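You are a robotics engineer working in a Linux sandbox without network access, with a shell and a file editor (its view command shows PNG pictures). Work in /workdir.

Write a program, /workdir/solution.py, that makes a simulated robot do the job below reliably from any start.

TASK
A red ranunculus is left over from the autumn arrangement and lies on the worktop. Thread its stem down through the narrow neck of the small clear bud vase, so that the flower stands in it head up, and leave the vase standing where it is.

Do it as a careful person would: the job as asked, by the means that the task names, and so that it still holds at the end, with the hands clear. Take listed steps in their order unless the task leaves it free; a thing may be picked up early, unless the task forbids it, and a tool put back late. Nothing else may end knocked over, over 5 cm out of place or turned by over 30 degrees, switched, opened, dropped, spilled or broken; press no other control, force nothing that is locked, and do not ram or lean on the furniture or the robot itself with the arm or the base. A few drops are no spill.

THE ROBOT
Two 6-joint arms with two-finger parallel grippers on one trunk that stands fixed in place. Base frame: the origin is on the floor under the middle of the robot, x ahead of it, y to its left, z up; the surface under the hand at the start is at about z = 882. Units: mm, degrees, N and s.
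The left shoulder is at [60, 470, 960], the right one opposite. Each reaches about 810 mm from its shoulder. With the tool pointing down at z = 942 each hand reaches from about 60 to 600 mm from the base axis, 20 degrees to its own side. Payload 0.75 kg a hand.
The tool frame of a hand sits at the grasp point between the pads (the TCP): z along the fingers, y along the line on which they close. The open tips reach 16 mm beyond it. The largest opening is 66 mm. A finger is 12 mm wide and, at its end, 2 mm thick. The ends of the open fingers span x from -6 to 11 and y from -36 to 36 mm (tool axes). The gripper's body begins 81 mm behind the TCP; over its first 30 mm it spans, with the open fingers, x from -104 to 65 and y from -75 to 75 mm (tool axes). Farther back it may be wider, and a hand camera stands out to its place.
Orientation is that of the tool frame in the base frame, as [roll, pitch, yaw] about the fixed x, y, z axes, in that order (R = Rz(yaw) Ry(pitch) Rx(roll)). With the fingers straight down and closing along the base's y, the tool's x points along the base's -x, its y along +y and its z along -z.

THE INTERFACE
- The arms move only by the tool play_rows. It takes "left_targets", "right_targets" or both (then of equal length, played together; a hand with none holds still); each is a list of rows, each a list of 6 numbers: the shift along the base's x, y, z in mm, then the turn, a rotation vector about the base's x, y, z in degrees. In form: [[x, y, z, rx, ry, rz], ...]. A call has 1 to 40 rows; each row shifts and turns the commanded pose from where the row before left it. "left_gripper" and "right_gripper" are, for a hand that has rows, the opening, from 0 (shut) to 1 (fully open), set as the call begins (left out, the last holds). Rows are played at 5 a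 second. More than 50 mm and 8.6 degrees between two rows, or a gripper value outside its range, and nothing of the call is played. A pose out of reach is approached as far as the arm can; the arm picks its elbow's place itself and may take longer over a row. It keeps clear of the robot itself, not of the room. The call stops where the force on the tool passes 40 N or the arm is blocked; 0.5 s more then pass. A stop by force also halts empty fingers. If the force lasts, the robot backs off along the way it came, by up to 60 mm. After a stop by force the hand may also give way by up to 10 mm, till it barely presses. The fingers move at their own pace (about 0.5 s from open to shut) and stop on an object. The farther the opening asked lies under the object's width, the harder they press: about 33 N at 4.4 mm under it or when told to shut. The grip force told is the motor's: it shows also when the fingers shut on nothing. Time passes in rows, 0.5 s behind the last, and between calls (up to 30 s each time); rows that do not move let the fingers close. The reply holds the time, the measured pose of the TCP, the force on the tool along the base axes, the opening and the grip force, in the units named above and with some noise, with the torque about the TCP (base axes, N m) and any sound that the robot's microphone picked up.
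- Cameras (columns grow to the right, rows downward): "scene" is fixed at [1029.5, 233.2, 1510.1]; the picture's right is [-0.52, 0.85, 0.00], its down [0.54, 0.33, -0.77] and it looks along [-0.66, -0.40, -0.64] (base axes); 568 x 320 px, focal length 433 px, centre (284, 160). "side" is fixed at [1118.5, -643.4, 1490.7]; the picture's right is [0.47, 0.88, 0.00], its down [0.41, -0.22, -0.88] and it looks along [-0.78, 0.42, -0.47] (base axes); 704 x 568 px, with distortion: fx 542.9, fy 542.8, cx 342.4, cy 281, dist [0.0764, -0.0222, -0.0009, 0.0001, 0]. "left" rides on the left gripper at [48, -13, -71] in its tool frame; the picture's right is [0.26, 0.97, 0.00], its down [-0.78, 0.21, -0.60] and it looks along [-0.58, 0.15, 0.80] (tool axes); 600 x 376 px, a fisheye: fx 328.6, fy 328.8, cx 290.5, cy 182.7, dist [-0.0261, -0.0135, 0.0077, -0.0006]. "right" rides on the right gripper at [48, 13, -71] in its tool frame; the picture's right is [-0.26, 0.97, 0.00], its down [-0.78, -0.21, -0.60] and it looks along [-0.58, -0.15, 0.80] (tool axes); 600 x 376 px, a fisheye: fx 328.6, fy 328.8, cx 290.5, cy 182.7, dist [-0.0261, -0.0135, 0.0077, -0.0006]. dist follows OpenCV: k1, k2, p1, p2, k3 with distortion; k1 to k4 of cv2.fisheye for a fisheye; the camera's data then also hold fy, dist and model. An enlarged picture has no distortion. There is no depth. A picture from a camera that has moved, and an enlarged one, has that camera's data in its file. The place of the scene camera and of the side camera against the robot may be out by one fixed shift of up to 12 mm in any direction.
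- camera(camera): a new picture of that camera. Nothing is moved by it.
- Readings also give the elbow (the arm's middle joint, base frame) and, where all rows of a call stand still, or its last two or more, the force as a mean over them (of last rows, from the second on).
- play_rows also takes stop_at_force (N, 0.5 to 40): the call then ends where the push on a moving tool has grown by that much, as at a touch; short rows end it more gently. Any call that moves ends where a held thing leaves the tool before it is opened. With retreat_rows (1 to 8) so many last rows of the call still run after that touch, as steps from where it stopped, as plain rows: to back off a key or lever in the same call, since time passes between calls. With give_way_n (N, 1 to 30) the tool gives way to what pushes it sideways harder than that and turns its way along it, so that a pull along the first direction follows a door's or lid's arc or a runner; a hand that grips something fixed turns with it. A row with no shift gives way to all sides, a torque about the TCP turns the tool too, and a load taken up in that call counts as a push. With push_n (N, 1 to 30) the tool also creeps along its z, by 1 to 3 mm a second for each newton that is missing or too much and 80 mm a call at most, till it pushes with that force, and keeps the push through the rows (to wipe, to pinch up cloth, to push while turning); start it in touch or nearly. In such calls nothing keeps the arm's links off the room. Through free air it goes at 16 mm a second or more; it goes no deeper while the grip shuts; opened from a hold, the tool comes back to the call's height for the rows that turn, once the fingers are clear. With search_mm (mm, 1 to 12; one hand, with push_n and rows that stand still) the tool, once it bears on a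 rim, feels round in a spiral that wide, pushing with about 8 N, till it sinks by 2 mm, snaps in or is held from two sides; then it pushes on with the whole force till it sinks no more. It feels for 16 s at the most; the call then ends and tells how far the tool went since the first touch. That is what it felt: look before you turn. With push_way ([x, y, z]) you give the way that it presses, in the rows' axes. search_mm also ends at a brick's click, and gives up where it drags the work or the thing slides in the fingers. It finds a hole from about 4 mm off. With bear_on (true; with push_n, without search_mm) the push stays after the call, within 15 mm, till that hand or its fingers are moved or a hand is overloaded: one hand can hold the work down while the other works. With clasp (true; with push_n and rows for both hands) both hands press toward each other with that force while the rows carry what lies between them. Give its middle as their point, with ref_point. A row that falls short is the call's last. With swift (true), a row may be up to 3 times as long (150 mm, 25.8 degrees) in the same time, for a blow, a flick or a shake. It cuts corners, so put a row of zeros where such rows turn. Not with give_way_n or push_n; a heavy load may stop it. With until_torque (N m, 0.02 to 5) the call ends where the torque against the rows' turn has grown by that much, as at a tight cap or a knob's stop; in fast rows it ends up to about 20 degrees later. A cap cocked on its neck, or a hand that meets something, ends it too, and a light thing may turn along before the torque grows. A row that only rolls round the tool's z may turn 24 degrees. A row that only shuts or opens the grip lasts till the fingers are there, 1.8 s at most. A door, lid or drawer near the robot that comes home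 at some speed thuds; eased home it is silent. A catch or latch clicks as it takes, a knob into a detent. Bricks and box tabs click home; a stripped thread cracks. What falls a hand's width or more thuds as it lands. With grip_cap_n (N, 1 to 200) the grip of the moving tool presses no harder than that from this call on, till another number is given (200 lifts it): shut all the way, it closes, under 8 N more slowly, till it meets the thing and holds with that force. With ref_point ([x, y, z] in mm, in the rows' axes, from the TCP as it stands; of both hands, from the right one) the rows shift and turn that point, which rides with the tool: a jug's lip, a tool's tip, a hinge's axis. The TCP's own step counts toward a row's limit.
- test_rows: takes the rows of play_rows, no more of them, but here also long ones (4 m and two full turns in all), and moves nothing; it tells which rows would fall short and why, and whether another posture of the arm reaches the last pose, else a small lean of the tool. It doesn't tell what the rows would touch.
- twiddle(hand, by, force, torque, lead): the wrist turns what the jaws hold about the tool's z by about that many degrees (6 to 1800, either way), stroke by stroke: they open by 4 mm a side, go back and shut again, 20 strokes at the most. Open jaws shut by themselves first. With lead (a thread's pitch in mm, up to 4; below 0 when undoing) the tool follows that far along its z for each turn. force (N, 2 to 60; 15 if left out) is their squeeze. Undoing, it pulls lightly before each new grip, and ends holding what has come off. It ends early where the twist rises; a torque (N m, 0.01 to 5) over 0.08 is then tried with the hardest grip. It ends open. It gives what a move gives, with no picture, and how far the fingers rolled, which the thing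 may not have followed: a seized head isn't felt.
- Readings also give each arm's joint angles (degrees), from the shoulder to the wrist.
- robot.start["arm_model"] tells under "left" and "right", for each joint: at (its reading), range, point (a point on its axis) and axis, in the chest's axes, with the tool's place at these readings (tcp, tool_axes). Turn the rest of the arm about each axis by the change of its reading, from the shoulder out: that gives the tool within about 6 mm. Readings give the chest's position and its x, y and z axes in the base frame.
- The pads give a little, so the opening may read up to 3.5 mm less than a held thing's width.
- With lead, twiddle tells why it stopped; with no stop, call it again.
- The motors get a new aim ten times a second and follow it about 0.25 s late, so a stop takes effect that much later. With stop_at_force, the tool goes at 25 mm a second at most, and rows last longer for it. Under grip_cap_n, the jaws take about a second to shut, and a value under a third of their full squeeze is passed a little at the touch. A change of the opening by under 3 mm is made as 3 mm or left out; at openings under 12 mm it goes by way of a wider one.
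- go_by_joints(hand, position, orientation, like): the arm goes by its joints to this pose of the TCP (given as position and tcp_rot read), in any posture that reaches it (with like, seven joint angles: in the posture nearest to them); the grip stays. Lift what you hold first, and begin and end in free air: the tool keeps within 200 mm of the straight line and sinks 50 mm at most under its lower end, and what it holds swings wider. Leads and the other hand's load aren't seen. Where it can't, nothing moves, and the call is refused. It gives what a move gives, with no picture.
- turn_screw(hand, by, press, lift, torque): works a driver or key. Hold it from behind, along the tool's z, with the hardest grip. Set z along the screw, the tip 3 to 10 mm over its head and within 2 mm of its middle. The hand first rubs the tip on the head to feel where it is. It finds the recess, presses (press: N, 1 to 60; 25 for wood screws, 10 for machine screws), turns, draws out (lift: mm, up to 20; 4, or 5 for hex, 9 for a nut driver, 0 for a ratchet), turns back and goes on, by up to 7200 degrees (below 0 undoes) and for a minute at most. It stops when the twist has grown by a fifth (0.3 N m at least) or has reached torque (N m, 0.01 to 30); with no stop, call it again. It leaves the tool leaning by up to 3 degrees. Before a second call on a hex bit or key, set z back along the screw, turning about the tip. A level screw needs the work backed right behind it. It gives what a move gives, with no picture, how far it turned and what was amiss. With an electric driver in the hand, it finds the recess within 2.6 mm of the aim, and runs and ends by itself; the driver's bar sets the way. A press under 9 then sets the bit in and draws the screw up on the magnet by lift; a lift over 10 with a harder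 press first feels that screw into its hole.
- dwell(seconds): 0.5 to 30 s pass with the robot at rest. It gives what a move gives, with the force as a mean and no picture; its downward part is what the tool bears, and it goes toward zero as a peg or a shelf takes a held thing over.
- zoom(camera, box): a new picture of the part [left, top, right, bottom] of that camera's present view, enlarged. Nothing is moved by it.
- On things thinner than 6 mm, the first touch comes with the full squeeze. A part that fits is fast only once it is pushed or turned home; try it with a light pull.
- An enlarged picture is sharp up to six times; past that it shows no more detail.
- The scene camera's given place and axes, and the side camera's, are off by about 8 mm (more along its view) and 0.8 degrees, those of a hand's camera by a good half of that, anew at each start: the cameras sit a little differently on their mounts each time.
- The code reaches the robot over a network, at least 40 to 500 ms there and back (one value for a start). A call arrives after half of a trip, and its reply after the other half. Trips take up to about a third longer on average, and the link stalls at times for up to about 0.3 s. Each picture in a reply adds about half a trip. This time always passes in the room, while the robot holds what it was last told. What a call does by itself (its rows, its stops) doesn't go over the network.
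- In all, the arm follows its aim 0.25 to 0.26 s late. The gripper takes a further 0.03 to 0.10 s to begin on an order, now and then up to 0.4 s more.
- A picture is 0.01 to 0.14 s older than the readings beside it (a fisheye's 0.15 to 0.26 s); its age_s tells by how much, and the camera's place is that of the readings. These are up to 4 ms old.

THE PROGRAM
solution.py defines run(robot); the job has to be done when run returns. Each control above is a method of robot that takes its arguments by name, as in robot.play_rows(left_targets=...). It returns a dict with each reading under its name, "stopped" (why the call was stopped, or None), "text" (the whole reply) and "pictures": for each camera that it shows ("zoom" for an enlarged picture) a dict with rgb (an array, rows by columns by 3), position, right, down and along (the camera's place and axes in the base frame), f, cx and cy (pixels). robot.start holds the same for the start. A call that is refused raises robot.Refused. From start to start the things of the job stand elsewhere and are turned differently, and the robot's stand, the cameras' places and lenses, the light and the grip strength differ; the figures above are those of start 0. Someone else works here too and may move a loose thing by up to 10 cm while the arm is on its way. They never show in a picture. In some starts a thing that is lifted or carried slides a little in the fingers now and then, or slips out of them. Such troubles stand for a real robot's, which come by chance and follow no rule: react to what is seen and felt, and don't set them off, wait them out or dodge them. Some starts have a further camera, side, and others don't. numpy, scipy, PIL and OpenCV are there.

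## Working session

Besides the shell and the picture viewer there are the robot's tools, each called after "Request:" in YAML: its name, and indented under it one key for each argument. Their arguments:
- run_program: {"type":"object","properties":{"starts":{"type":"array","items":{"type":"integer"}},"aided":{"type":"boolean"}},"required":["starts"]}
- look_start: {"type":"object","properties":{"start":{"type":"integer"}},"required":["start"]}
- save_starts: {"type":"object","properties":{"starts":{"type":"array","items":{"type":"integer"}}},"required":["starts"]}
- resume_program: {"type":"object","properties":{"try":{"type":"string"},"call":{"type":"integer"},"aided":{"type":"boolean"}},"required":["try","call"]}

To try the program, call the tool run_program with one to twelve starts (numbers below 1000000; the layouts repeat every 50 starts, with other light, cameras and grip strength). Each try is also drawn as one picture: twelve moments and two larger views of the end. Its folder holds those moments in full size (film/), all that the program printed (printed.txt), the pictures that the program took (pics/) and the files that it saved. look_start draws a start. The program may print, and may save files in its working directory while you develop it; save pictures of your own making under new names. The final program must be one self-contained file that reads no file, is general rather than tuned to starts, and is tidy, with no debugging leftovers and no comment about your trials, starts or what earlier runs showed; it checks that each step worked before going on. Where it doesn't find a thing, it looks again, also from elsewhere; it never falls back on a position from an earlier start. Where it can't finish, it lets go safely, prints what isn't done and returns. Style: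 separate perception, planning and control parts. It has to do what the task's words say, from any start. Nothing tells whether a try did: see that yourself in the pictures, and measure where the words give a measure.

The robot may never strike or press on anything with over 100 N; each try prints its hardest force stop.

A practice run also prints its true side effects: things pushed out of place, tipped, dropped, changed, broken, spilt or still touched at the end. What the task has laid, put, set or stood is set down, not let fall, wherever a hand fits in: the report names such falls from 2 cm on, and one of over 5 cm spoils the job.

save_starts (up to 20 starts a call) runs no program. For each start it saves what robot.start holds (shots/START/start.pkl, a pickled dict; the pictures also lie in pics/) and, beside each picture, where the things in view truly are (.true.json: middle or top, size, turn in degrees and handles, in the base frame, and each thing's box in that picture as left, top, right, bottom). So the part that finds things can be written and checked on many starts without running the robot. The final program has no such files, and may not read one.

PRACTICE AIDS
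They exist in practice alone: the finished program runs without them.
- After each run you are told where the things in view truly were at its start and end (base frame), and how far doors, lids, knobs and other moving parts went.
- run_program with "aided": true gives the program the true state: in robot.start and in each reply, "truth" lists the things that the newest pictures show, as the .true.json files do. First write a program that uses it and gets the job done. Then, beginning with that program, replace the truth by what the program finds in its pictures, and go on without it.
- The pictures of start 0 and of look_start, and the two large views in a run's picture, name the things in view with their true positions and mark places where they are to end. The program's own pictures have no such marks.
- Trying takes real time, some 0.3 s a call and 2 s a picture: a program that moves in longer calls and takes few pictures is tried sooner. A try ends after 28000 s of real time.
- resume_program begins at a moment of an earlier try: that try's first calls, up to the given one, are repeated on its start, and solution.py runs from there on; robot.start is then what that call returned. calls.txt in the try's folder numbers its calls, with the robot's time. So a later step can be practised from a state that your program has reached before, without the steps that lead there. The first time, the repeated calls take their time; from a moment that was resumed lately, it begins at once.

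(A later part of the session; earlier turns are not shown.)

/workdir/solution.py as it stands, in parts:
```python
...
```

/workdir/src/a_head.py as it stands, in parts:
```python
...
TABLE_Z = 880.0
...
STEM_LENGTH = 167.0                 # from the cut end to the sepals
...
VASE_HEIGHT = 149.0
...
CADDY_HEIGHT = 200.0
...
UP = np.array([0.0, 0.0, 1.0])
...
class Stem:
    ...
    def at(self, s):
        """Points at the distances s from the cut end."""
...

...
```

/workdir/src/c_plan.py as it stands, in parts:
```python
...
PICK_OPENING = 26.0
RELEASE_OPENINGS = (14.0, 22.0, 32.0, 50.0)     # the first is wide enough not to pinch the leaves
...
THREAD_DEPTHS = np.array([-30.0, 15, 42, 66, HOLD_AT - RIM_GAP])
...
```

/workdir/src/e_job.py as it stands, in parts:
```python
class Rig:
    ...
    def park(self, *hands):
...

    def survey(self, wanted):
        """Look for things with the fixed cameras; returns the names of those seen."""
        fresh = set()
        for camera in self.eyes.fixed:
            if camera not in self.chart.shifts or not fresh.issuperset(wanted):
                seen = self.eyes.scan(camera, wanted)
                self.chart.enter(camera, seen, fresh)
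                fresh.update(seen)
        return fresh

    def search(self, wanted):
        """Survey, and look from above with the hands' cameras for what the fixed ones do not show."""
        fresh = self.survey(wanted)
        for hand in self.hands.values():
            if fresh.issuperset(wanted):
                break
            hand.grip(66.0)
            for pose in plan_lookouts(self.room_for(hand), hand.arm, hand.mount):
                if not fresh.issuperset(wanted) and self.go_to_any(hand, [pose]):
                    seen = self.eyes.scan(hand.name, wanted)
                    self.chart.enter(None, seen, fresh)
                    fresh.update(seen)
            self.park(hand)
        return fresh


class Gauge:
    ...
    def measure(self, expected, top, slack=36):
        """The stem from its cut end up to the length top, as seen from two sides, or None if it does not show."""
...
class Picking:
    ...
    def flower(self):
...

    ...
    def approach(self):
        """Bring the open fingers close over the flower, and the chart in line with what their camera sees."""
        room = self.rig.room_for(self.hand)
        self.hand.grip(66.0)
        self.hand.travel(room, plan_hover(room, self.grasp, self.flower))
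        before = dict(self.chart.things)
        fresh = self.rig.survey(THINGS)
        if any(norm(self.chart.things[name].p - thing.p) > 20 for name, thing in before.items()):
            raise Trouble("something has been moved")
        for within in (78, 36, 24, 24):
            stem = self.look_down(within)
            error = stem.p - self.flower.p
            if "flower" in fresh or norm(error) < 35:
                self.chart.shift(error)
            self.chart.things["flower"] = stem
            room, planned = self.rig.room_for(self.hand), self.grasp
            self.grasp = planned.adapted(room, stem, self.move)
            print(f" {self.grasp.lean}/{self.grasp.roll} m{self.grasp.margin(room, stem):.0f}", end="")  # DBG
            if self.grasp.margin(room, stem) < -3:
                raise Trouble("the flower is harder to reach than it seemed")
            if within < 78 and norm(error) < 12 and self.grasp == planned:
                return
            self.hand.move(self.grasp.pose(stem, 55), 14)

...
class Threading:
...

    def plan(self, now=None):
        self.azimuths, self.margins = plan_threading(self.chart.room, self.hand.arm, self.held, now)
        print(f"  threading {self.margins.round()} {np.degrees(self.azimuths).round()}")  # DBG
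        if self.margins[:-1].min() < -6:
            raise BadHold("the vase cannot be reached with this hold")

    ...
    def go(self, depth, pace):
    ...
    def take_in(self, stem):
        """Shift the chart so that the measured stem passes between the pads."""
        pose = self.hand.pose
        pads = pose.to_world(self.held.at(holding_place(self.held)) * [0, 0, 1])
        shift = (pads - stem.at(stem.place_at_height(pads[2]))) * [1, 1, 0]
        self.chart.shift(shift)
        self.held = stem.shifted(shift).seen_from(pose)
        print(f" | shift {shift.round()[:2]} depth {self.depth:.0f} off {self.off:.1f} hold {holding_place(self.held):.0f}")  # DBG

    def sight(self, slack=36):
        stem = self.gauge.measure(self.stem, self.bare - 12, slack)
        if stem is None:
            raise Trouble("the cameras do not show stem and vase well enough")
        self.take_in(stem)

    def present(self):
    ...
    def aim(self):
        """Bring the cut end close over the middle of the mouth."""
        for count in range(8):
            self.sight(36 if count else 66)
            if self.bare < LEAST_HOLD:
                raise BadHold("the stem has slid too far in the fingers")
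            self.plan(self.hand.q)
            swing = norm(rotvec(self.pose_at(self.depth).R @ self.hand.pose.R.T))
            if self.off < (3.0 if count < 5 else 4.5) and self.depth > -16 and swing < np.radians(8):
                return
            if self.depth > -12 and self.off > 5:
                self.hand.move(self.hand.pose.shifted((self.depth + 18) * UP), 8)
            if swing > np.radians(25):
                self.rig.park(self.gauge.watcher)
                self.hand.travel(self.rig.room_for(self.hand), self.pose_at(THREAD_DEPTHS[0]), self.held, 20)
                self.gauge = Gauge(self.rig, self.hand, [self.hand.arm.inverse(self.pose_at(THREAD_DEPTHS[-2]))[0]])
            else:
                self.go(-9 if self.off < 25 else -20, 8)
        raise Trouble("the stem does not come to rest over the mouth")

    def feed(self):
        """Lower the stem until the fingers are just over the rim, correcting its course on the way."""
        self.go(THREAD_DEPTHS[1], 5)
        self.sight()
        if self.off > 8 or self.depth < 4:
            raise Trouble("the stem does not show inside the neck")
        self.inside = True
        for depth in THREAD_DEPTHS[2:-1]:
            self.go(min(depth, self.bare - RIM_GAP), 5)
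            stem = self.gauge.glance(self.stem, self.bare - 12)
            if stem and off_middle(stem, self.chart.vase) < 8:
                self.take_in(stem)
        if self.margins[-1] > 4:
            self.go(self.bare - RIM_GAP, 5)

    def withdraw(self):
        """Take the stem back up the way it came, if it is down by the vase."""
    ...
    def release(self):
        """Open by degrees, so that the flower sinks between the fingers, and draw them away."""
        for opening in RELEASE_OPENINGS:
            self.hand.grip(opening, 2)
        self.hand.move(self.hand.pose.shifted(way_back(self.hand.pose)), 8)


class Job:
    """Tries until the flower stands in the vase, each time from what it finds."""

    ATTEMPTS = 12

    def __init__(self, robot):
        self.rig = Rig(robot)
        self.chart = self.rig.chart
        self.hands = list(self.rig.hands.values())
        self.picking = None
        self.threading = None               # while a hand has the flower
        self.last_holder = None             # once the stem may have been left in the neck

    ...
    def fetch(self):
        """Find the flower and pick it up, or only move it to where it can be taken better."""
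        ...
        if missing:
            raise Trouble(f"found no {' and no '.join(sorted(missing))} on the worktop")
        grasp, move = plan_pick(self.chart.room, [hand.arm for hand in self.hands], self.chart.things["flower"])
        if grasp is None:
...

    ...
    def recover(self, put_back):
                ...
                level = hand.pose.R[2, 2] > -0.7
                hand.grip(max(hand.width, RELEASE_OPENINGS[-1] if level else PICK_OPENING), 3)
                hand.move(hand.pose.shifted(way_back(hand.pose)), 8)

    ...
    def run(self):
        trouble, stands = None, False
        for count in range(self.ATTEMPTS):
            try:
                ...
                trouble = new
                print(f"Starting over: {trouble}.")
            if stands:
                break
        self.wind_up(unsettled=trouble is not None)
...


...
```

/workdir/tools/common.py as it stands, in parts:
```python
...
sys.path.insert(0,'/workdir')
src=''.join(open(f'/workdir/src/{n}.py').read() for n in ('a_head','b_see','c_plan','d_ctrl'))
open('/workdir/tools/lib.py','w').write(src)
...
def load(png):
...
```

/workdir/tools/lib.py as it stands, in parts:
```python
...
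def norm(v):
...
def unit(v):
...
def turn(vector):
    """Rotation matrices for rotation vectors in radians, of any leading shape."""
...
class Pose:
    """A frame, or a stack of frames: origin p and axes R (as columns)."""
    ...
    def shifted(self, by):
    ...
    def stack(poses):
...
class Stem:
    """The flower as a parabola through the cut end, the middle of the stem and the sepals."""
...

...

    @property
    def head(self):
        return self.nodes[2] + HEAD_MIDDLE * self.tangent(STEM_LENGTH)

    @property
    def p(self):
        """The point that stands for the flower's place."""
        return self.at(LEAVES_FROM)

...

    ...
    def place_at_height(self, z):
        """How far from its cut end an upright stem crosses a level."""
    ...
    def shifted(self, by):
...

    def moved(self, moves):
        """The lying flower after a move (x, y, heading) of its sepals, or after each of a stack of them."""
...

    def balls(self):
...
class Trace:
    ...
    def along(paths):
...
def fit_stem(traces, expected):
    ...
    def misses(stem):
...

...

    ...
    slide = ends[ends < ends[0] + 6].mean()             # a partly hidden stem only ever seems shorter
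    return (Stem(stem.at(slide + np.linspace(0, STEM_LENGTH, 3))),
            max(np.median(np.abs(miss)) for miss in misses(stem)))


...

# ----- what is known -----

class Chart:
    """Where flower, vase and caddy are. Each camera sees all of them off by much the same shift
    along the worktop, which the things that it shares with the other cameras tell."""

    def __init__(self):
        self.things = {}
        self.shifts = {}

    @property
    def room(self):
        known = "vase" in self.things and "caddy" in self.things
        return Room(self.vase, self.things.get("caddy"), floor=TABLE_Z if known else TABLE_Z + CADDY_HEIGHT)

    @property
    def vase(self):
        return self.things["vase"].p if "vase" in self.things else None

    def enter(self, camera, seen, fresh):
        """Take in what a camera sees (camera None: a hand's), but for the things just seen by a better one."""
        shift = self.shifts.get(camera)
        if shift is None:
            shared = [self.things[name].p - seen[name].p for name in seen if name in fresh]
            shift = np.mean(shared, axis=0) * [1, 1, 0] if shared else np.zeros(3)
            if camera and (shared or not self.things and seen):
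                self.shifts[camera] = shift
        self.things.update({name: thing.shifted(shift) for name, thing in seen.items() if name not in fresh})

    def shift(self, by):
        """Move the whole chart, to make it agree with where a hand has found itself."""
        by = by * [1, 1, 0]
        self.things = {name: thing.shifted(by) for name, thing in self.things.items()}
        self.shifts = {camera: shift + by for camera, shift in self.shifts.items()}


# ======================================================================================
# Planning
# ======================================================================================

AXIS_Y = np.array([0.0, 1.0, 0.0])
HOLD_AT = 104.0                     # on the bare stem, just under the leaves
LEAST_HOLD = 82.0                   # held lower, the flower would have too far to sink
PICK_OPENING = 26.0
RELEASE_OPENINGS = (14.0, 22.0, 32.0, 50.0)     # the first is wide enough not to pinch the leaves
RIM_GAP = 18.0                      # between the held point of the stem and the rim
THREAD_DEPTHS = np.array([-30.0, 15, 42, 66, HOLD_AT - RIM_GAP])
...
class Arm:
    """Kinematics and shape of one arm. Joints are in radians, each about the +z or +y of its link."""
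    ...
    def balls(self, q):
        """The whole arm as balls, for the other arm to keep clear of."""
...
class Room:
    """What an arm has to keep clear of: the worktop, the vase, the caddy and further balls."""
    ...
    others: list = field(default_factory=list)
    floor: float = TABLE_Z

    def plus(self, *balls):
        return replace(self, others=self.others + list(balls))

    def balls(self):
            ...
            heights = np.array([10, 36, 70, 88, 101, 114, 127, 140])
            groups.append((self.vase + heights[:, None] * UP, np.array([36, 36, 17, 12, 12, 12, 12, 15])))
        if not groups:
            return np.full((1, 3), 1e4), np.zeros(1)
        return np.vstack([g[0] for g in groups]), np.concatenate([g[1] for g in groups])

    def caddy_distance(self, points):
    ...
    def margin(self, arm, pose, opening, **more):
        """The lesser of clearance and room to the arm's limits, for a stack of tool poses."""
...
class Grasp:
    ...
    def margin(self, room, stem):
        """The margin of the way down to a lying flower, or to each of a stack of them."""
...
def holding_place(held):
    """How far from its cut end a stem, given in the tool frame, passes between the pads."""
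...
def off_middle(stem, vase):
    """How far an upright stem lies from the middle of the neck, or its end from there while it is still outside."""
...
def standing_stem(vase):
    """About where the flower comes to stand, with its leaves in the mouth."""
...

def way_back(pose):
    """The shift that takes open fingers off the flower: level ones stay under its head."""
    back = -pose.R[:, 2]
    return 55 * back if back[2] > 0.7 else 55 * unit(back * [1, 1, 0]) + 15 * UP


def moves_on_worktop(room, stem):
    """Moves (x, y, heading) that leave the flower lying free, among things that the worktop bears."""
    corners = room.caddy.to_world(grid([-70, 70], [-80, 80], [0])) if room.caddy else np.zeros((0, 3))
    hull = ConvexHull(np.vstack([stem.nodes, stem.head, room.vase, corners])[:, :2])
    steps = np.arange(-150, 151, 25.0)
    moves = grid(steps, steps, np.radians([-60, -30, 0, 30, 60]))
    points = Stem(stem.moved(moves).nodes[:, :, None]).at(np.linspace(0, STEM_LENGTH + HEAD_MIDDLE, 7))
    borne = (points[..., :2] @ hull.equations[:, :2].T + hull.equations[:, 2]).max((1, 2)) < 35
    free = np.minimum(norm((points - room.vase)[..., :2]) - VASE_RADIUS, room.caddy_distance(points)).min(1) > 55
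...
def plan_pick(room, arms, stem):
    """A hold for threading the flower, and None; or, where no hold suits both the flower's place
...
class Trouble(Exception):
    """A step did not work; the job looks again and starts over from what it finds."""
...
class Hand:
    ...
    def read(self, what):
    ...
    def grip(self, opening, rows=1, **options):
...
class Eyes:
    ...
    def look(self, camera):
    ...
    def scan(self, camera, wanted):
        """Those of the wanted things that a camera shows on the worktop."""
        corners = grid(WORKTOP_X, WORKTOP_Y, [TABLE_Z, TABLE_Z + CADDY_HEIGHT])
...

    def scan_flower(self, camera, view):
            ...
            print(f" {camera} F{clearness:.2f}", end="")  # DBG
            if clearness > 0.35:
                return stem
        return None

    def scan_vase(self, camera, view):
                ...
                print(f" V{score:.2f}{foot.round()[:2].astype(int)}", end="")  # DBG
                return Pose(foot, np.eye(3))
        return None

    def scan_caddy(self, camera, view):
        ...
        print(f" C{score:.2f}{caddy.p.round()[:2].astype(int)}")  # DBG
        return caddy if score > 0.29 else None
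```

View /tmp/a.png

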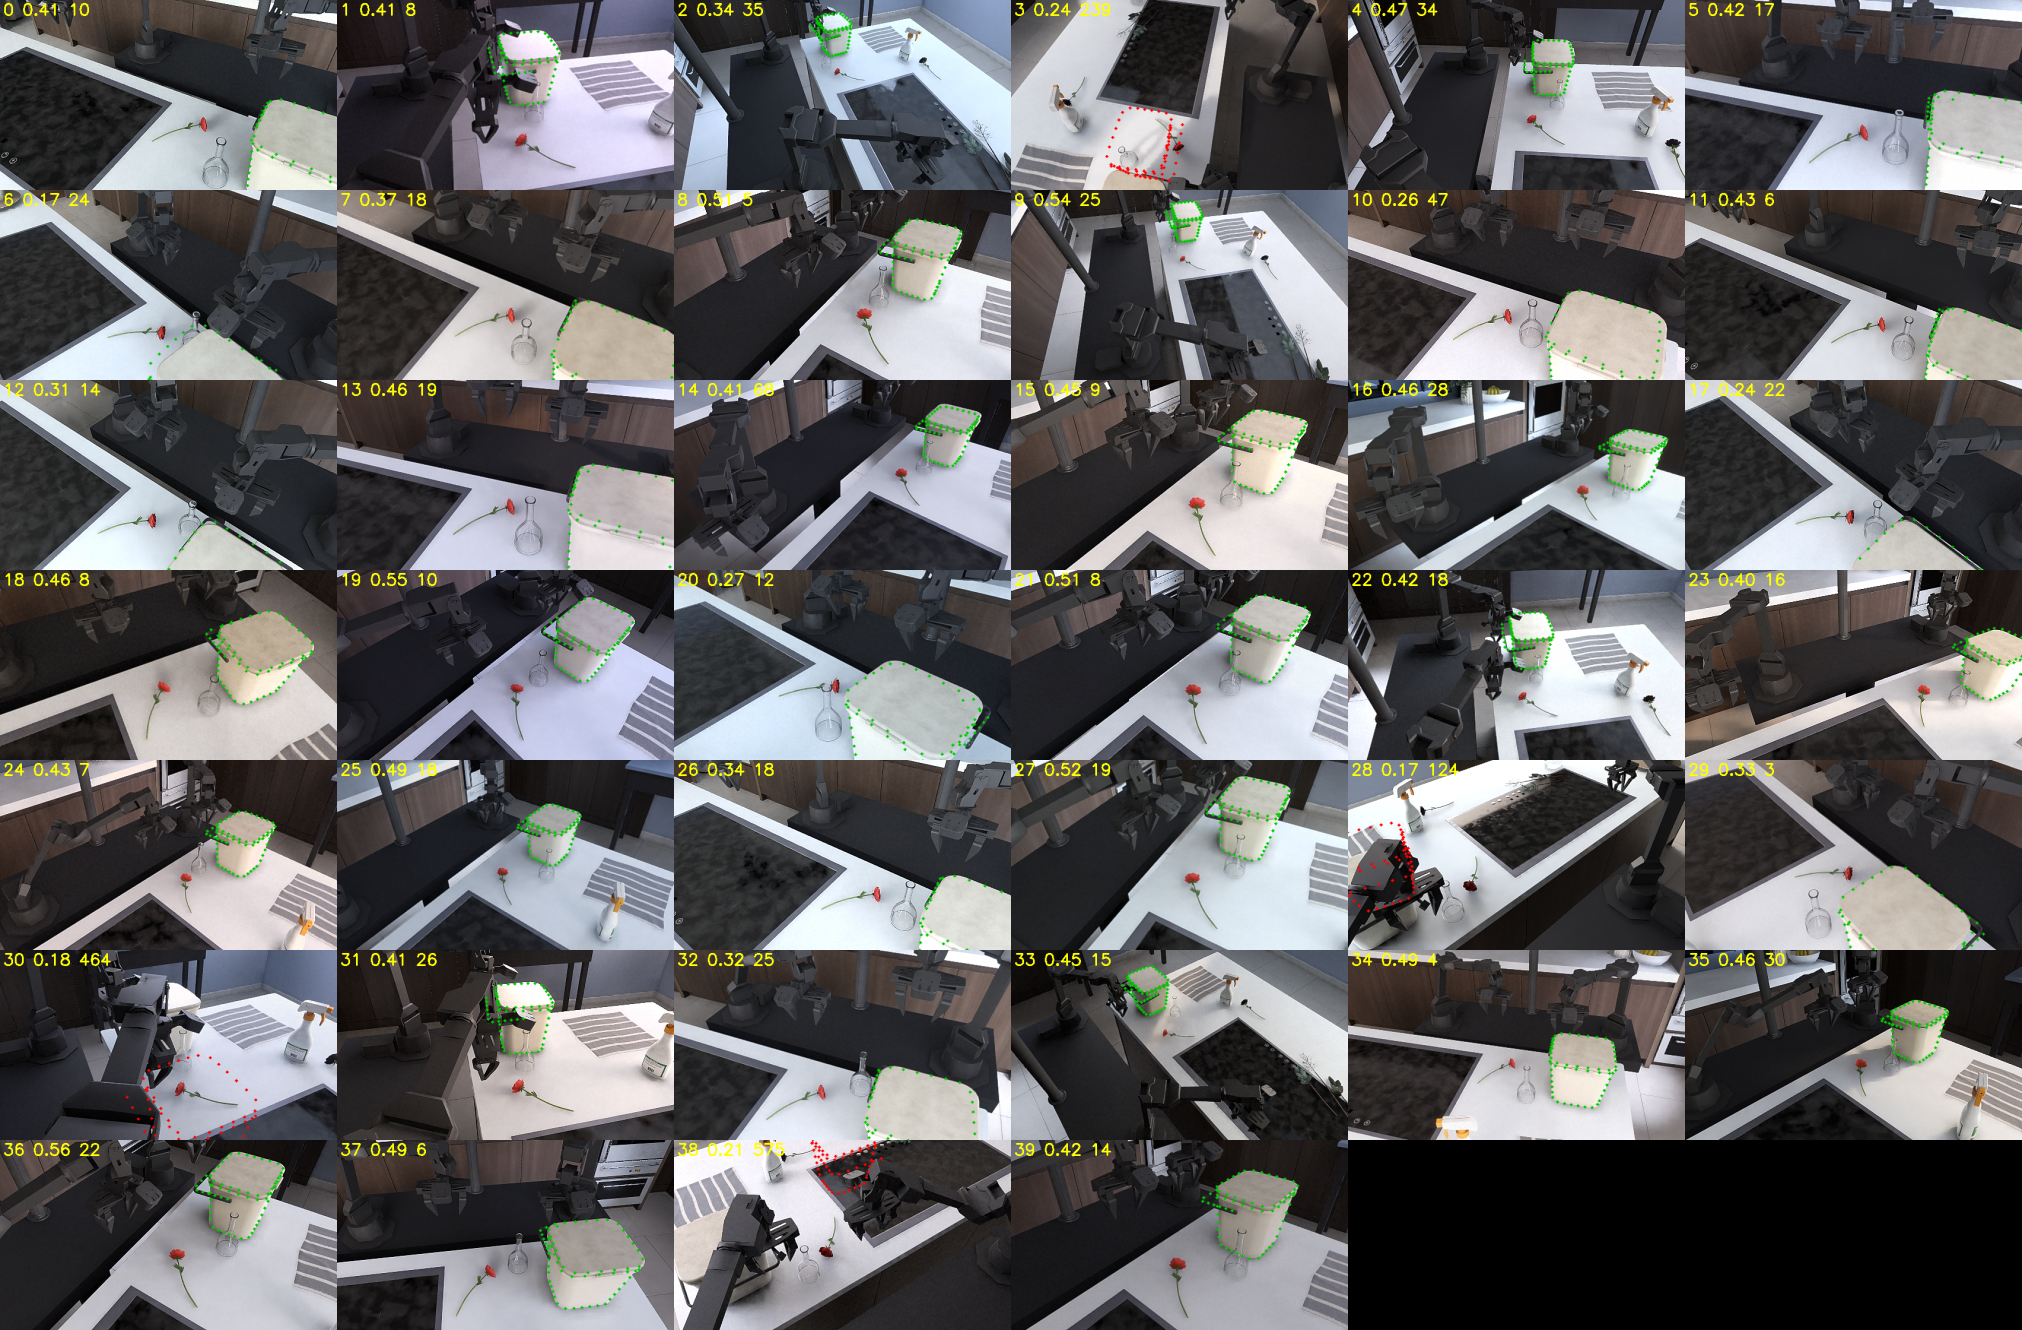

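```bash
cd /workdir; cut -c1-260 runs/018_start3/log.txt | head -60; echo ----; cut -c1-300 runs/018_start0/log.txt | head -40
```

```text
 scene F0.72 V0.62[628  55] C0.26[509  16]
 side F0.62 V0.72[643  67] C0.64[544 247]
plan right 0 -15 [-25.         100.          -0.52359878]
 scene F0.75 V0.61[629  55] C0.26[509  16]
 V?0.35>0.26/0.18 V?0.33>0.27/0.29 V?0.28>0.21/0.29 C0.64[544 247]
  under 0.58 [ 4.1 -0.2] [ 2.4 15.6] 0/-15 m71  under 0.83 [-3.6  8.7] [ 2.5 12.2] 0/-15 m71 feel [12.8  8.9  5.2  1.2 -0.6 -5.7 -6.  -5.7] F8  under 0.75 [-1.1  7.8] [ 2.5 13.4] along 5.2 across 0.6 sag -5.9
 feel [5.6 0.3 0.2 0.2] F17  under 0.83 [0.2 0.3] [ 2.5 12.6] along 0.3 across -2.6 sag -5.7
 pads 27 width 0.5 feel [ 3.5  0.5 -0.7 -0.8] F18 scene F0.96 V0.61[628  55] C0.31[532  16]
Starting over: neither hand can take the flower where it lies.
 scene F0.96 V0.61[628  55] C0.31[532  16]
Starting over: neither hand can take the flower where it lies.
 scene F0.96 V0.61[628  55] C0.31[532  15]
Starting over: neither hand can take the flower where it lies.
 scene F0.96 V0.61[628  55] C0.28[526  14]
 side F0.84 V0.72[643  67] C0.64[544 247]
plan left 18 0 None
 scene F0.00 V0.60[629  55] C0.21[602  15]
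 side F0.83 V0.71[643  67] C0.25[542 246]
  under 0.71 [-1.4  6.8] [ 1.9 13.4] 18/-15 m35  under 0.71 [3.4 2.6] [ 1.8 19.8] 18/-15 m30 feel [21.7 21.  14.  10.8  9.2  2.9 -0.6 -0.7 -0.8] F10  under 0.61 [-0.  -3.5] [ 1.8 21.6] along -2.3 across -2.0 sag -0.3
 pads 25 width 1.7 V0.60[628  55] C0.28[537  14]
 V0.71[642  67] C0.48[544 248]
  threading [ 22.  -3.  -4.  -0. -37.] [-53. -78. -80. -80. -80.]
 pads 19 width 1.6 V?0.38>0.28/0.30 V?0.37>0.35/0.37 V?0.33>0.34/0.40 C0.25[419  26]
 V0.71[642  67] C0.48[540 248]
  scene 0.24 0.32 None  side 0.89 0.94 72  right 0.68 0.76 73 miss 0.3 spread 0.41 | shift [ -6. -15.] depth -36 off 14.6 hold 94
  threading [ -3.  -1.  -1.  -0. -51.] [-45. -68. -72. -75. -75.]
  scene 0.26 0.15 None  side 0.87 0.88 79  right 0.71 0.83 79 miss 0.2 spread 0.41 | shift [-0.  1.] depth -9 off 1.4 hold 93
  threading [ -6.  -4.  -3.  -0. -49.] [-45. -68. -72. -75. -75.]
Starting over: the left arm did not get there: stopped in row 3 (left hand): the force on the tool passed its limit at 40 N (the readings are from after the stop); the commanded pose is now the measured one.
 pads 17 width 1.4 pads 6 width 1.4 V?0.37>0.42/0.24 V?0.30>0.27/0.21 V?0.28>0.22/0.23 C0.26[420  14]
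 V0.71[642  67] C0.36[542 244]
  threading [ -6.  -4.  -3.  -0. -52.] [-45. -68. -72. -75. -75.]
 pads 8 width 1.4 V?0.39>0.43/0.25 V?0.29>0.21/0.21 V?0.27>0.20/0.25 C0.25[424  18]
 V0.70[642  67] C0.37[545 246]
  scene 0.42 0.29 None  side 0.88 0.94 80  right 0.69 0.78 79 miss 0.2 spread 0.40 | shift [1. 1.] depth -26 off 1.9 hold 95
  threading [ -7.  -5.  -5.  -2. -52.] [-45. -68. -72. -75. -75.]
Starting over: the vase cannot be reached with this hold.
 pads 7 width 1.4 feel [10.3  7.2  2.  -0.2 -2.4 -3.4 -3.5] F6 V0.61[628  55]  scene 0.78 0.95 None  side 0.92 0.95 None  right 0.80 0.81 None  right 0.74 0.78 None  right 0.80 0.84 None scene F0.92 V0.61[628  55] C0.29[531  16]
Starting over: neither hand can take the flower where it lies.
 V0.61[628  55]  scene 0.78 0.95 None  side 0.93 0.94 None scene F0.91 V0.62[628  55] C0.30[532  16]
Starting over: neither hand can take the flower where it lies.
 V0.61[628  55]  scene 0.78 0.95 None  side 0.92 0.94 None scene F0.92 V0.61[628  55] C0.29[531  16]
Starting over: neither hand can take the flower where it lies.
 V0.61[628  55]  scene 0.78 0.96 None  side 0.93 0.94 None scene F0.92 V0.61[628  55] C0.29[531  16]
Starting over: neither hand can take the flower where it lies.
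 V0.61[628  55]  scene 0.78 0.96 None  side 0.93 0.95 None scene F0.92 V0.62[628  55] C0.29[531  16]
Starting over: neither hand can take the flower where it lies.
 V0.61[628  55]  scene 0.78 0.96 None  side 0.92 0.94 None scene F0.92 V0.62[628  55] C0.29[531  16]
Starting over: neither hand can take the flower where it lies.
Not done: the flower does not show standing in the vase.
----
 scene F0.64 V0.56[616 130] C0.43[539 300]
 side F0.92 V?0.54>0.87/0.86 V0.87[576 167] C0.37[494 352]
plan right 0 -28 [-25.         100.          -0.52359878]
 scene F0.64 V0.55[616 130] C0.43[539 300]
  under 0.90 [-21.4 -30.9] [ 2.5 12.6] 0/-28 m50  under 0.91 [-3.2  8.7] [ 2.5 13. ] 0/-28 m50 feel [17.3 16.8 10.7  7.2  3.5 -0.8 -3.3 -6.1 -8.9 -9.  -9.1] F18  under 0.85 [5.9 9.7] [ 2.5 12.6] along 0.4 across 2.3 sag -9.3
 pads 27 width 0.3 feel [11.4  6.   1.  -3.8 -3.8 -3.9] F12 scene F0.65 V0.56[616 130] C0.43[539 300]
plan left 18 0 None
 scene F0.64 V0.55[616 130] C0.42[539 300]
  under 0.90 [-7.6  8.6] [  1.9 -12.6] 18/0 m30  under 0.89 [1.3 7.7] [  1.9 -14.9] 18/0 m32 feel [12.   9.7  6.7  2.1  2.   1.9] F8  under 0.75 [-2.4  4.2] [  2.  -17.5] along 4.7 across 0.8 sag 1.9
 feel [13.   8.   7.   4.2 -0.1 -0.1 -0.3] F17  under 0.82 [-2.7  9.3] [  2.  -12.2] along 9.4 across 0.8 sag 1.7
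 feel [7.5 4.  1.6 0.3 0.1] F6  under 0.73 [ 1.8 -5.4] [  2.  -16.7] along -2.9 across -1.1 sag 1.9
 pads 27 width 4.1 V?0.54>0.78/0.92 V0.78[617 131] C0.42[539 300]
  threading [36. 31. 25. 21. 20.] [20. 25. 28. 28. 30.]
 pads 16 width 4.1 V?0.55>0.77/0.93 V0.77[617 131] C0.42[539 300]
  scene 0.72 0.91 64  side 0.77 0.81 82 miss 0.3 spread 0.64 | shift [10. 13.] depth -40 off 24.3 hold 96
  threading [36. 31. 29. 27. 28.] [25. 28. 30. 30. 30.]
  scene 0.75 0.92 78  side 0.80 0.84 80 miss 0.1 spread 0.64 | shift [2. 1.] depth -9 off 4.0 hold 95
  threading [40. 32. 29. 27. 28.] [22. 28. 30. 30. 30.]
  scene 0.75 0.88 80  side 0.82 0.86 80 miss 0.1 spread 0.64 | shift [-1.  1.] depth -7 off 0.7 hold 94
  threading [38. 32. 30. 28. 27.] [25. 28. 30. 30. 30.]
  scene 0.75 0.84 77  side 0.78 0.69 81 miss 0.1 spread 0.64 | shift [ 1. -0.] depth 15 off 1.0 hold 94
  scene 0.75 0.85 81  side 0.79 0.71 80 miss 0.1 spread 0.64 | shift [ 0. -0.] depth 45 off 1.7 hold 97
  scene 0.76 0.85 81  side 0.81 0.73 82 miss 0.1 spread 0.64 | shift [-0.  0.] depth 67 off 1.5 hold 97
  scene 0.77 0.84 97  side 0.81 0.69 104 miss 0.3 spread 0.64 | final end [ 2.  -4.6 35.2] off 6.5 head [1, 1]
The flower stands in the vase.
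```

```bash
cd /workdir/tools; cat t2.py; timeout 550 python3 t2.py 2>&1 | cut -c1-200
```

```text
from common import *
import time
st=pickle.load(open(f'shots/0/start.pkl','rb'))
class R_: start=st
M=Machine(R_); H={n:Hand(M,n) for n in('left','right')}; arms=[h.arm for h in H.values()]
print([i for i in range(40) if 'side' not in pickle.load(open(f'shots/{i}/start.pkl','rb'))['pictures']])
for i in (map(int,sys.argv[1:]) if sys.argv[1:] else range(40)):
    f,v,c=layout(i); stem=Stem(lying_nodes(f[0]-60,f[1]+49,np.radians(140.6),14.))
    room=Room(v,Pose(c,np.eye(3))); out=f'{i:2d} f{f[:2]} v{v[:2]} '; t=time.time()
    for k in range(3):
        g,mv=plan_pick(room,arms,stem)
        if g is None: out+=' NONE'; break
        out+=f' | {g.arm.name[0]} {g.lean:2d} {g.roll:3d} pick {g.margin(room,stem):3.0f}'
        if mv is None: break
        stem=stem.moved(mv); out+=f' move {mv*[1,1,57.3]} {g.margin(room,stem):3.0f}'
    if g:
        held=stem.seen_from(g.pose(stem)); az,mg=plan_threading(room,g.arm,held)
        out+=f' thr {mg.round().astype(int)} {np.degrees(az).round().astype(int)}'
    print(out,round(time.time()-t,1))
Traceback (most recent call last):
  File "/workdir/tools/t2.py", line 3, in <module>
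    st=pickle.load(open(f'shots/0/start.pkl','rb'))
                   ~~~~^^^^^^^^^^^^^^^^^^^^^^^^^^^
FileNotFoundError: [Errno 2] No such file or directory: 'shots/0/start.pkl'
```

```bash
cd /workdir; timeout 550 python3 tools/t2.py 2>&1 | cut -c1-200; python3 - <<'EOF'
import sys; sys.path.insert(0,'tools')
from common import *
for i in (0,3,33,16):
    st=pickle.load(open(f'shots/{i}/start.pkl','rb'))
    a=Arm('right',st); print(a.upper,a.fore,a.hand,a.shoulder,np.degrees(a.limits).T)
EOF
```

```text
[]
 0 f[510. -31.] v[601. 129.]  | r  0 -28 pick  50 move [-25.  75. -30.]  50 | l 18   0 pick  44 thr [35 31 37 23 23] [ 5 10 15 22 25] 0.6
 1 f[460. -31.] v[468. 131.]  | r  0 -15 pick  71 thr [31 44 46 41 38] [38 35 35 35 35] 0.2
 2 f[460.  19.] v[359. 161.]  | l 18   0 pick  42 thr [83 91 73 62 59] [25 25 25 25 25] 0.2
 3 f[510. -81.] v[626.  68.]  | r  0 -15 pick  71 move [-25. 100. -30.]  38 | l 10 -15 pick  27 thr [21 13 20  9  7] [-18  -5   0   7  10] 0.6
 4 f[460. -81.] v[511.  82.]  | r  0   0 pick  33 thr [39 51 46 43 39] [70 70 70 70 70] 0.2
 5 f[460. -31.] v[438. 122.]  | r  0 -15 pick  71 thr [52 61 59 50 47] [32 32 32 32 32] 0.3
 6 f[460.  19.] v[353. 168.]  | l 18   0 pick  41 thr [89 86 67 55 52] [22 22 22 22 22] 0.3
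 7 f[460. -31.] v[481. 106.]  | r  0 -15 pick  71 thr [40 57 59 58 54] [30 30 30 30 30] 0.4
 8 f[460. -31.] v[407. 114.]  | r  0 -15 pick  71 thr [73 76 68 58 55] [30 30 30 30 30] 0.5
 9 f[460.  19.] v[354. 182.]  | l 18   0 pick  46 thr [92 75 55 42 38] [22 22 22 22 22] 0.3
10 f[460. -31.] v[429. 113.]  | r  0 -15 pick  71 thr [63 73 69 57 54] [30 30 30 30 30] 0.3
11 f[510.  19.] v[495. 166.]  | l 25 -15 pick  36 thr [67 76 65 55 33] [18 18 18 18 18] 0.2
12 f[460. -81.] v[344.  77.]  | r  0   0 pick  33 thr [78 77 58 45 40] [30 30 30 30 30] 0.3
13 f[460. -81.] v[496.  56.]  | r  0   0 pick  33 thr [63 75 71 64 58] [75 75 75 75 75] 0.3
14 f[510. -81.] v[507.  71.]  | r  0 -15 pick  71 thr [31 59 57 51 50] [72 72 72 72 72] 0.2
15 f[460.  19.] v[469. 158.]  | l 18   0 pick  32 thr [70 84 76 64 52] [28 28 28 30 30] 0.2
16 f[510. -31.] v[573. 116.]  | r  0 -15 pick  31 move [-25.  25.   0.]  30 | l 25   0 pick  35 thr [36 44 47 33 31] [ 2  7 12 18 20] 0.6
17 f[460.  19.] v[376. 157.]  | l 18   0 pick  42 thr [88 89 76 66 63] [25 25 25 25 25] 0.2
18 f[460. -31.] v[512. 125.]  | l 25   0 pick  29 thr [43 56 54 36 30] [15 18 22 25 25] 0.2
19 f[460. -31.] v[419. 117.]  | r  0 -15 pick  71 thr [63 73 65 55 52] [30 30 30 30 30] 0.2
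20 f[460. -81.] v[527.  66.]  | r  0   0 pick  33 thr [36 58 60 60 58] [70 70 70 70 70] 0.2
21 f[460.  19.] v[470. 171.]  | l 18   0 pick  44 thr [73 72 63 52 39] [30 30 30 30 30] 0.2
22 f[460. -81.] v[483.  85.]  | r  0   0 pick  33 thr [53 53 43 35 33] [72 72 72 72 72] 0.2
23 f[510. -31.] v[549. 108.]  | r  0 -15 pick  31 move [-25.  25.   0.]  30 | l 25   0 pick  35 thr [38 51 54 36 31] [ 5  7 12 15 15] 0.6
24 f[460.  19.] v[391. 166.]  | l 18   0 pick  50 thr [87 78 68 57 54] [28 28 28 28 28] 0.3
25 f[510.  19.] v[609. 179.]  | l 25   0 pick  39 thr [35 47 47 32 31] [10 15 20 25 28] 0.2
26 f[460. -31.] v[429. 125.]  | r  0 -15 pick  71 thr [54 64 56 47 44] [32 32 32 32 32] 0.3
27 f[460. -31.] v[497. 133.]  | l 25   0 pick  29 thr [40 60 51 35 29] [20 22 25 28 28] 0.3
28 f[510. -81.] v[399.  72.]  | r  0 -15 pick  71 thr [74 70 59 51 51] [82 82 82 82 82] 0.4
29 f[460. -81.] v[573.  63.]  | r  0   0 pick  33 thr [28 43 50 45 41] [28 25 25 28 28] 0.3
30 f[460. -81.] v[459.  79.]  | r  0   0 pick  33 thr [69 57 48 42 40] [78 78 78 78 78] 0.4
31 f[460.  19.] v[449. 177.]  | l 18   0 pick  44 thr [71 66 56 46 42] [35 35 35 35 35] 0.3
32 f[460.  19.] v[326. 174.]  | l 18   0 pick  40 thr [97 84 65 54 50] [0 0 0 0 0] 0.3
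33 f[510. -81.] v[593.  67.]  | r  0 -15 pick  71 move [-25. 100. -30.]  38 | l 10 -15 pick  27 thr [27 22 30 17 16] [-7  0  5 10 15] 0.5
34 f[460. -31.] v[559. 117.]  | l 25   0 pick  29 thr [29 47 50 32 30] [ 7 10 15 18 20] 0.2
35 f[460.  19.] v[499. 154.]  | l 18   0 pick  45 thr [68 88 72 66 56] [22 25 28 30 30] 0.2
36 f[460.  19.] v[511. 194.]  | l 18   0 pick  50 thr [68 51 39 34 31] [30 32 35 38 38] 0.2
37 f[460. -31.] v[374. 121.]  | r  0 -15 pick  71 thr [81 73 62 51 48] [32 32 32 32 32] 0.2
38 f[460.  19.] v[363. 158.]  | l 18   0 pick  41 thr [84 92 75 65 62] [25 25 25 25 25] 0.2
39 f[460. -31.] v[534. 126.]  | l 25   0 pick  29 thr [38 50 51 31 29] [12 15 20 22 25] 0.2
305.84415966305454 300.0160995680065 199.75104505358664 [  60.  -470.1  960. ] [[-175. -104.    2. -175.   10. -175.]
 [ 175.   70.  178.  175.  126.  175.]]
305.87942068730285 299.97896592927987 199.72105547487973 [  60.2 -470.   959.9] [[-175. -104.    2. -175.   10. -175.]
 [ 175.   70.  178.  175.  126.  175.]]
305.89101000192863 299.9670148533002 199.73905476896599 [  59.9 -470.   960.1] [[-175. -104.    2. -175.   10. -175.]
 [ 175.   70.  178.  175.  126.  175.]]
305.8061640974557 299.9496291046215 199.73645135527966 [  60.1 -470.   959.9] [[-175. -104.    2. -175.   10. -175.]
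 [ 175.   70.  178.  175.  126.  175.]]
```

```bash
cd /workdir; for d in runs/01[0-8]_*; do [ -f $d/log.txt ] && echo $d $(grep -o "along [-0-9.]*" $d/log.txt | tail -1) $(grep -o "sag [-0-9.]*" $d/log.txt | tail -1) $(grep -o "plan [a-z]* [0-9]*" $d/log.txt | tail -1) $(grep -o "hold [0-9]*" $d/log.txt | awk '{print $2}' | head -9| tr '\n' ' '); done
```

```text
runs/011_start0 along 3.4 sag -0.4 plan right 69
runs/011_start12 along -1.3 sag 4.7 plan right 104 109 100 125 116 116 120 116
runs/011_start2 along -1.8 sag -0.5 plan left 104 107 107 107 107 108
runs/011_start25 along 5.0 sag 0.0 plan left 104 107 105 107 102 101
runs/011_start4 along -0.2 sag 10.6 plan right 104 105 104 104 104 102 101 97
runs/011_start5 along -1.6 sag 0.6 plan right 104 99 108 102 99 109 115
runs/018_start0 along -2.9 sag 1.9 plan left 18 96 95 94 94 97 97
runs/018_start12 along -3.2 sag 3.8 plan right 0 95 93 97 95 99
runs/018_start2 along 1.0 sag -0.3 plan left 18 105 103 105 104 104
runs/018_start25 along 1.3 sag -0.5 plan left 25 109 108 109 110 110
runs/018_start3 along -2.3 sag -0.3 plan left 18 94 93 95
runs/018_start4 along -3.0 sag 5.1 plan right 0 105 101 96 98 97
```

```bash
cd /workdir; rm -rf src_v2; cp -r src src_v2; python3 - <<'EOF'
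import re
def sub(path, old, new, count=1):
    s=open(path).read()
    assert s.count(old)>=1, (path, old)
    open(path,'w').write(s.replace(old,new,count))
A,B,C,D,E=[f'src/{n}.py' for n in ('a_head','b_see','c_plan','d_ctrl','e_job')]
sub(A,'''    def moved(self, moves):''','''    def slid(self, by):
        """The same curve, with the flower so much farther along it."""
        return Stem(self.at(by + np.linspace(0, STEM_LENGTH, 3)))

    def moved(self, moves):''')
sub(B,'''    return (Stem(stem.at(slide + np.linspace(0, STEM_LENGTH, 3))),
            max(np.median(np.abs(miss)) for miss in misses(stem)))''','''    return stem.slid(slide), max(np.median(np.abs(miss)) for miss in misses(stem))''')
sub(B,'''# ----- what is known -----
''','''def head_overlap(before, after):
    """How much of the red head shows at the same place in two pictures of a hand's camera (0 to 1)."""
    a, b = before.red > 0.5, after.red > 0.5
    return (a & b).sum() / max((a | b).sum(), 0.005 * a.size)


# ----- what is known -----
''')
s=open(B).read()
s=s[:s.index('class Chart:')]+'''class Chart:
    """Where flower, vase and caddy are. Each camera sees all of them off by much the same shift
    along the worktop, which the things that it shares with the other cameras tell."""

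    def __init__(self):
        self.things = {}
        self.clearness = {}
        self.shifts = {}
        self.searched = False               # until then, tall things may stand anywhere
        self.filled = False                 # whether the flower may be standing in the vase

    @property
    def room(self):
        floor = TABLE_Z if self.searched and "vase" in self.things else TABLE_Z + CADDY_HEIGHT
        return Room(self.vase, self.things.get("caddy"), floor=floor, filled=self.filled)

    @property
    def vase(self):
        return self.things["vase"].p if "vase" in self.things else None

    def leaves_room(self, caddy):
        """Whether a caddy could stand there, beside the vase and the flower."""
        return all(Room(caddy=caddy).caddy_distance(thing.p + 100 * UP) > 0
                   for name, thing in self.things.items() if name != "caddy")

    def enter(self, camera, seen, fresh):
        """Take in the things that a camera (None: a hand's) sees, each with its clearness, and add the
        names of the clear ones to fresh. What is fresh already yields only to a clearer sight elsewhere."""
        shift = self.shifts.get(camera)
        if shift is None:
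            shared = [self.things[name].p - thing.p for name, (thing, clearness) in seen.items()
                      if name in fresh and clearness > CLEAR and norm(self.things[name].p - thing.p) < 120]
            shift = np.mean(shared, axis=0) * [1, 1, 0] if shared else np.zeros(3)
            if camera and (shared or not self.things and seen):
                self.shifts[camera] = shift
        for name, (thing, clearness) in seen.items():
            thing, known = thing.shifted(shift), self.clearness.get(name, 0.0)
            if name in fresh:
                believed = clearness > known and norm(thing.p - self.things[name].p) > 50
            else:
                believed = clearness > min(0.9 * known, 0.35)
            if believed and (name != "caddy" or self.leaves_room(thing)):
                self.things[name], self.clearness[name] = thing, clearness
                if clearness > CLEAR:
                    fresh.add(name)

    def shift(self, by):
        """Move the whole chart, to make it agree with where a hand has found itself."""
        by = by * [1, 1, 0]
        self.things = {name: thing.shifted(by) for name, thing in self.things.items()}
        self.shifts = {camera: shift + by for camera, shift in self.shifts.items()}
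'''
s=s.replace('''# ----- what is known -----
''','''# ----- what is known -----

CLEAR = 0.3                         # a match under this is worth a second look
''')
open(B,'w').write(s)

sub(C,'''RELEASE_OPENINGS = (14.0, 22.0, 32.0, 50.0)     # the first is wide enough not to pinch the leaves
RIM_GAP = 18.0 ''','''RIM_GAP = 17.0 ''')
sub(C,'''    floor: float = TABLE_Z
''','''    floor: float = TABLE_Z
    filled: bool = False                # the flower stands in the vase
''')
sub(C,'''np.array([36, 36, 17, 12, 12, 12, 12, 15])))
''','''np.array([36, 36, 17, 12, 12, 12, 12, 15])))
            if self.filled:
                groups.append(standing_stem(self.vase).balls())
''')
sub(C,'''def way_back(pose):
    """The shift that takes open fingers off the flower: level ones stay under its head."""
    back = -pose.R[:, 2]
    return 55 * back if back[2] > 0.7 else 55 * unit(back * [1, 1, 0]) + 15 * UP
''','''def way_back(pose):
    """The shift that takes open fingers off the flower: level ones stay under its head."""
    back = -pose.R[:, 2]
    return 55 * back if back[2] > 0.7 else 55 * unit(back * [1, 1, 0]) + 15 * UP


def plan_ways_out(room, arm, pose):
    """Poses a little back from the standing flower, to be tried in turn. Sinking on the way
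    frees a leaf or sepal that lies on a finger."""
    back = 20 * unit(way_back(pose) * [1, 1, 0])
    poses = Pose.stack([pose.shifted(back - dip * UP) for dip in (8, 20, 0, -12)])
    margins = replace(room, vase=None).margin(arm, poses, OPEN)
    return [poses[k] for k in range(len(margins)) if margins[k] > min(margins[2:].max() - 3, 12)]
''')
sub(C,'PICK_OPENING = 26.0\n','OPEN, PICK_OPENING = 66.0, 26.0\n')
for p in (C,D,E):
    s=open(p).read()
    s=s.replace('OPEN, PICK_OPENING = 66.0','OPEN, PICK_OPENING = 66.X').replace('66.0','OPEN').replace('66.X','66.0')
    open(p,'w').write(s)

sub(D,'''        """Those of the wanted things that a camera shows on the worktop."""''','''        """Those of the wanted things that a camera shows on the worktop, each with its clearness."""''')
sub(D,'''            if clearness > 0.35:
                return stem
''','''            if clearness > 0.35:
                return stem, clearness
''')
sub(D,'return Pose(foot, np.eye(3))','return Pose(foot, np.eye(3)), score')
sub(D,'return caddy if score > 0.29 else None','return (caddy, score) if score > 0.2 else None')

sub(E,'''                seen = self.eyes.scan(camera, wanted)
                self.chart.enter(camera, seen, fresh)
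                fresh.update(seen)
''','''                self.chart.enter(camera, self.eyes.scan(camera, wanted), fresh)
''')
sub(E,'''                    seen = self.eyes.scan(hand.name, wanted)
                    self.chart.enter(None, seen, fresh)
                    fresh.update(seen)
            self.park(hand)
''','''                    self.chart.enter(None, self.eyes.scan(hand.name, wanted), fresh)
            self.park(hand)
        self.chart.searched = self.chart.searched or "caddy" in wanted
''')
sub(E,'''        if any(norm(self.chart.things[name].p - thing.p) > 20 for name, thing in before.items()):''','''        if any(norm(self.chart.things[name].p - before[name].p) > 24 for name in ("flower", "vase")):''')
sub(E,'''    def plan(self, now=None):''','''    @property
    def full_depth(self):
        """The depth with the fingers just over the rim. Where they hold was seen more exactly than their height reads."""
        place = holding_place(self.held)
        return np.clip(self.taken_at, place - 14, place + 14) - RIM_GAP

    def plan(self, now=None):''')
sub(E,'''        """Shift the chart so that the measured stem passes between the pads."""
        pose = self.hand.pose
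''','''        """Shift the chart so that the measured stem passes between the pads."""
        pose = self.hand.pose
        if self.inside:                     # the glass bends the sight of the cut end
            stem = stem.slid(stem.place_at_height(self.stem.nodes[0, 2]))
''')
sub(E,'''    def sight(self, slack=36):
        stem = self.gauge.measure(self.stem, self.bare - 12, slack)
        if stem is None:
            raise Trouble("the cameras do not show stem and vase well enough")
        self.take_in(stem)
''','''    def sight(self, slack=36):
        stem = self.gauge.measure(self.stem, self.bare - 12, slack)
        if stem is None:
            raise Trouble("the cameras do not show stem and vase well enough")
        return stem
''')
sub(E,'            self.sight(36 if count else 66)\n','            self.take_in(self.sight(36 if count else 66))\n')
sub(E,'''        self.sight()
        if self.off > 8 or self.depth < 4:
            raise Trouble("the stem does not show inside the neck")
        self.inside = True
        for depth in THREAD_DEPTHS[2:-1]:
            self.go(min(depth, self.bare - RIM_GAP), 5)
''','''        stem = self.sight()
        self.inside = off_middle(stem, self.chart.vase) < 8 and stem.nodes[0, 2] < TABLE_Z + VASE_HEIGHT - 4
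        self.take_in(stem)
        if not self.inside:
            raise Trouble("the stem does not show inside the neck")
        for depth in THREAD_DEPTHS[2:-1]:
            self.go(min(depth, self.full_depth), 5)
''')
sub(E,'''            self.go(self.bare - RIM_GAP, 5)

    def withdraw''','''            self.go(self.full_depth, 5)

    def withdraw''')
sub(E,'''        """Open by degrees, so that the flower sinks between the fingers, and draw them away."""
        for opening in RELEASE_OPENINGS:
            self.hand.grip(opening, 2)
        self.hand.move(self.hand.pose.shifted(way_back(self.hand.pose)), 8)
''','''        """Let the flower sink between the opening fingers, and draw them away without taking it along."""
        hand, eyes = self.hand, self.rig.eyes
        hand.grip(OPEN, 6, grip_cap_n=200)
        self.chart.filled = True
        start, before = hand.pose, eyes.look(hand.name)
        for pose in plan_ways_out(self.chart.room, hand.arm, start):
            hand.move(pose, 6)
            overlap = head_overlap(before, eyes.look(hand.name))
            print(f" out {(hand.pose.p - start.p).round()} overlap {overlap:.2f}")  # DBG
            if overlap < 0.7:
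                break
            hand.move(start, 6)
        hand.move(hand.pose.shifted(way_back(hand.pose)), 8)
''')
sub(E,'''        grasp, move = plan_pick(''','''        self.chart.filled = False
        grasp, move = plan_pick(''')
sub(E,'max(hand.width, RELEASE_OPENINGS[-1] if level else PICK_OPENING)','OPEN if level else max(hand.width, PICK_OPENING)')
sub(E,'''        trouble, stands = None, False
        for count in range(self.ATTEMPTS):''','''        trouble, stands, told = None, False, []
        for count in range(self.ATTEMPTS):''')
sub(E,'''                print(f"Starting over: {trouble}.")
            if stands:
                break''','''                told.append(str(trouble))
                print(f"Starting over: {trouble}.")
            if stands or trouble and told.count(str(trouble)) >= self.REPEATS:
                break''')
sub(E,'    ATTEMPTS = 12\n','    ATTEMPTS = 14\n    REPEATS = 5                             # of one and the same trouble\n')
EOF
grep -n "OPEN\b" src/[cde]*.py | head -20; cat tools/build.sh; tools/build.sh; python3 -c "import ast;ast.parse(open('solution.py').read())"; python3 -m pyflakes solution.py
```

```text
src/c_plan.py:10:OPEN, PICK_OPENING = 66.0, 26.0
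src/c_plan.py:90:        hand = pose.to_world(self.skin(OPEN))
src/c_plan.py:270:    margins = room.margin(grasp.arm, Pose.stack(poses), OPEN)
src/c_plan.py:341:    margins = replace(room, vase=None).margin(arm, poses, OPEN)
src/c_plan.py:405:    margins = np.array([room.margin(arm, poses[k], OPEN) for k in range(len(rolls))])
src/d_ctrl.py:81:            options[f"{self.name}_gripper"] = float(np.clip(opening / OPEN, 0, 1))
src/e_job.py:55:            hand.grip(OPEN)
src/e_job.py:115:        self.watcher.grip(OPEN)
src/e_job.py:178:        self.hand.grip(OPEN)
src/e_job.py:354:        hand.grip(OPEN, 6, grip_cap_n=200)
src/e_job.py:451:                hand.grip(OPEN if level else max(hand.width, PICK_OPENING), 3)
#!/bin/bash
cd /workdir; cat src/a_head.py src/b_see.py src/c_plan.py src/d_ctrl.py src/e_job.py > solution.py
[ "$1" = final ] && sed -i '/# DBG$/d' solution.py
python -m py_compile solution.py && wc -l solution.py
1871 solution.py
python3.13: No module named pyflakes
```

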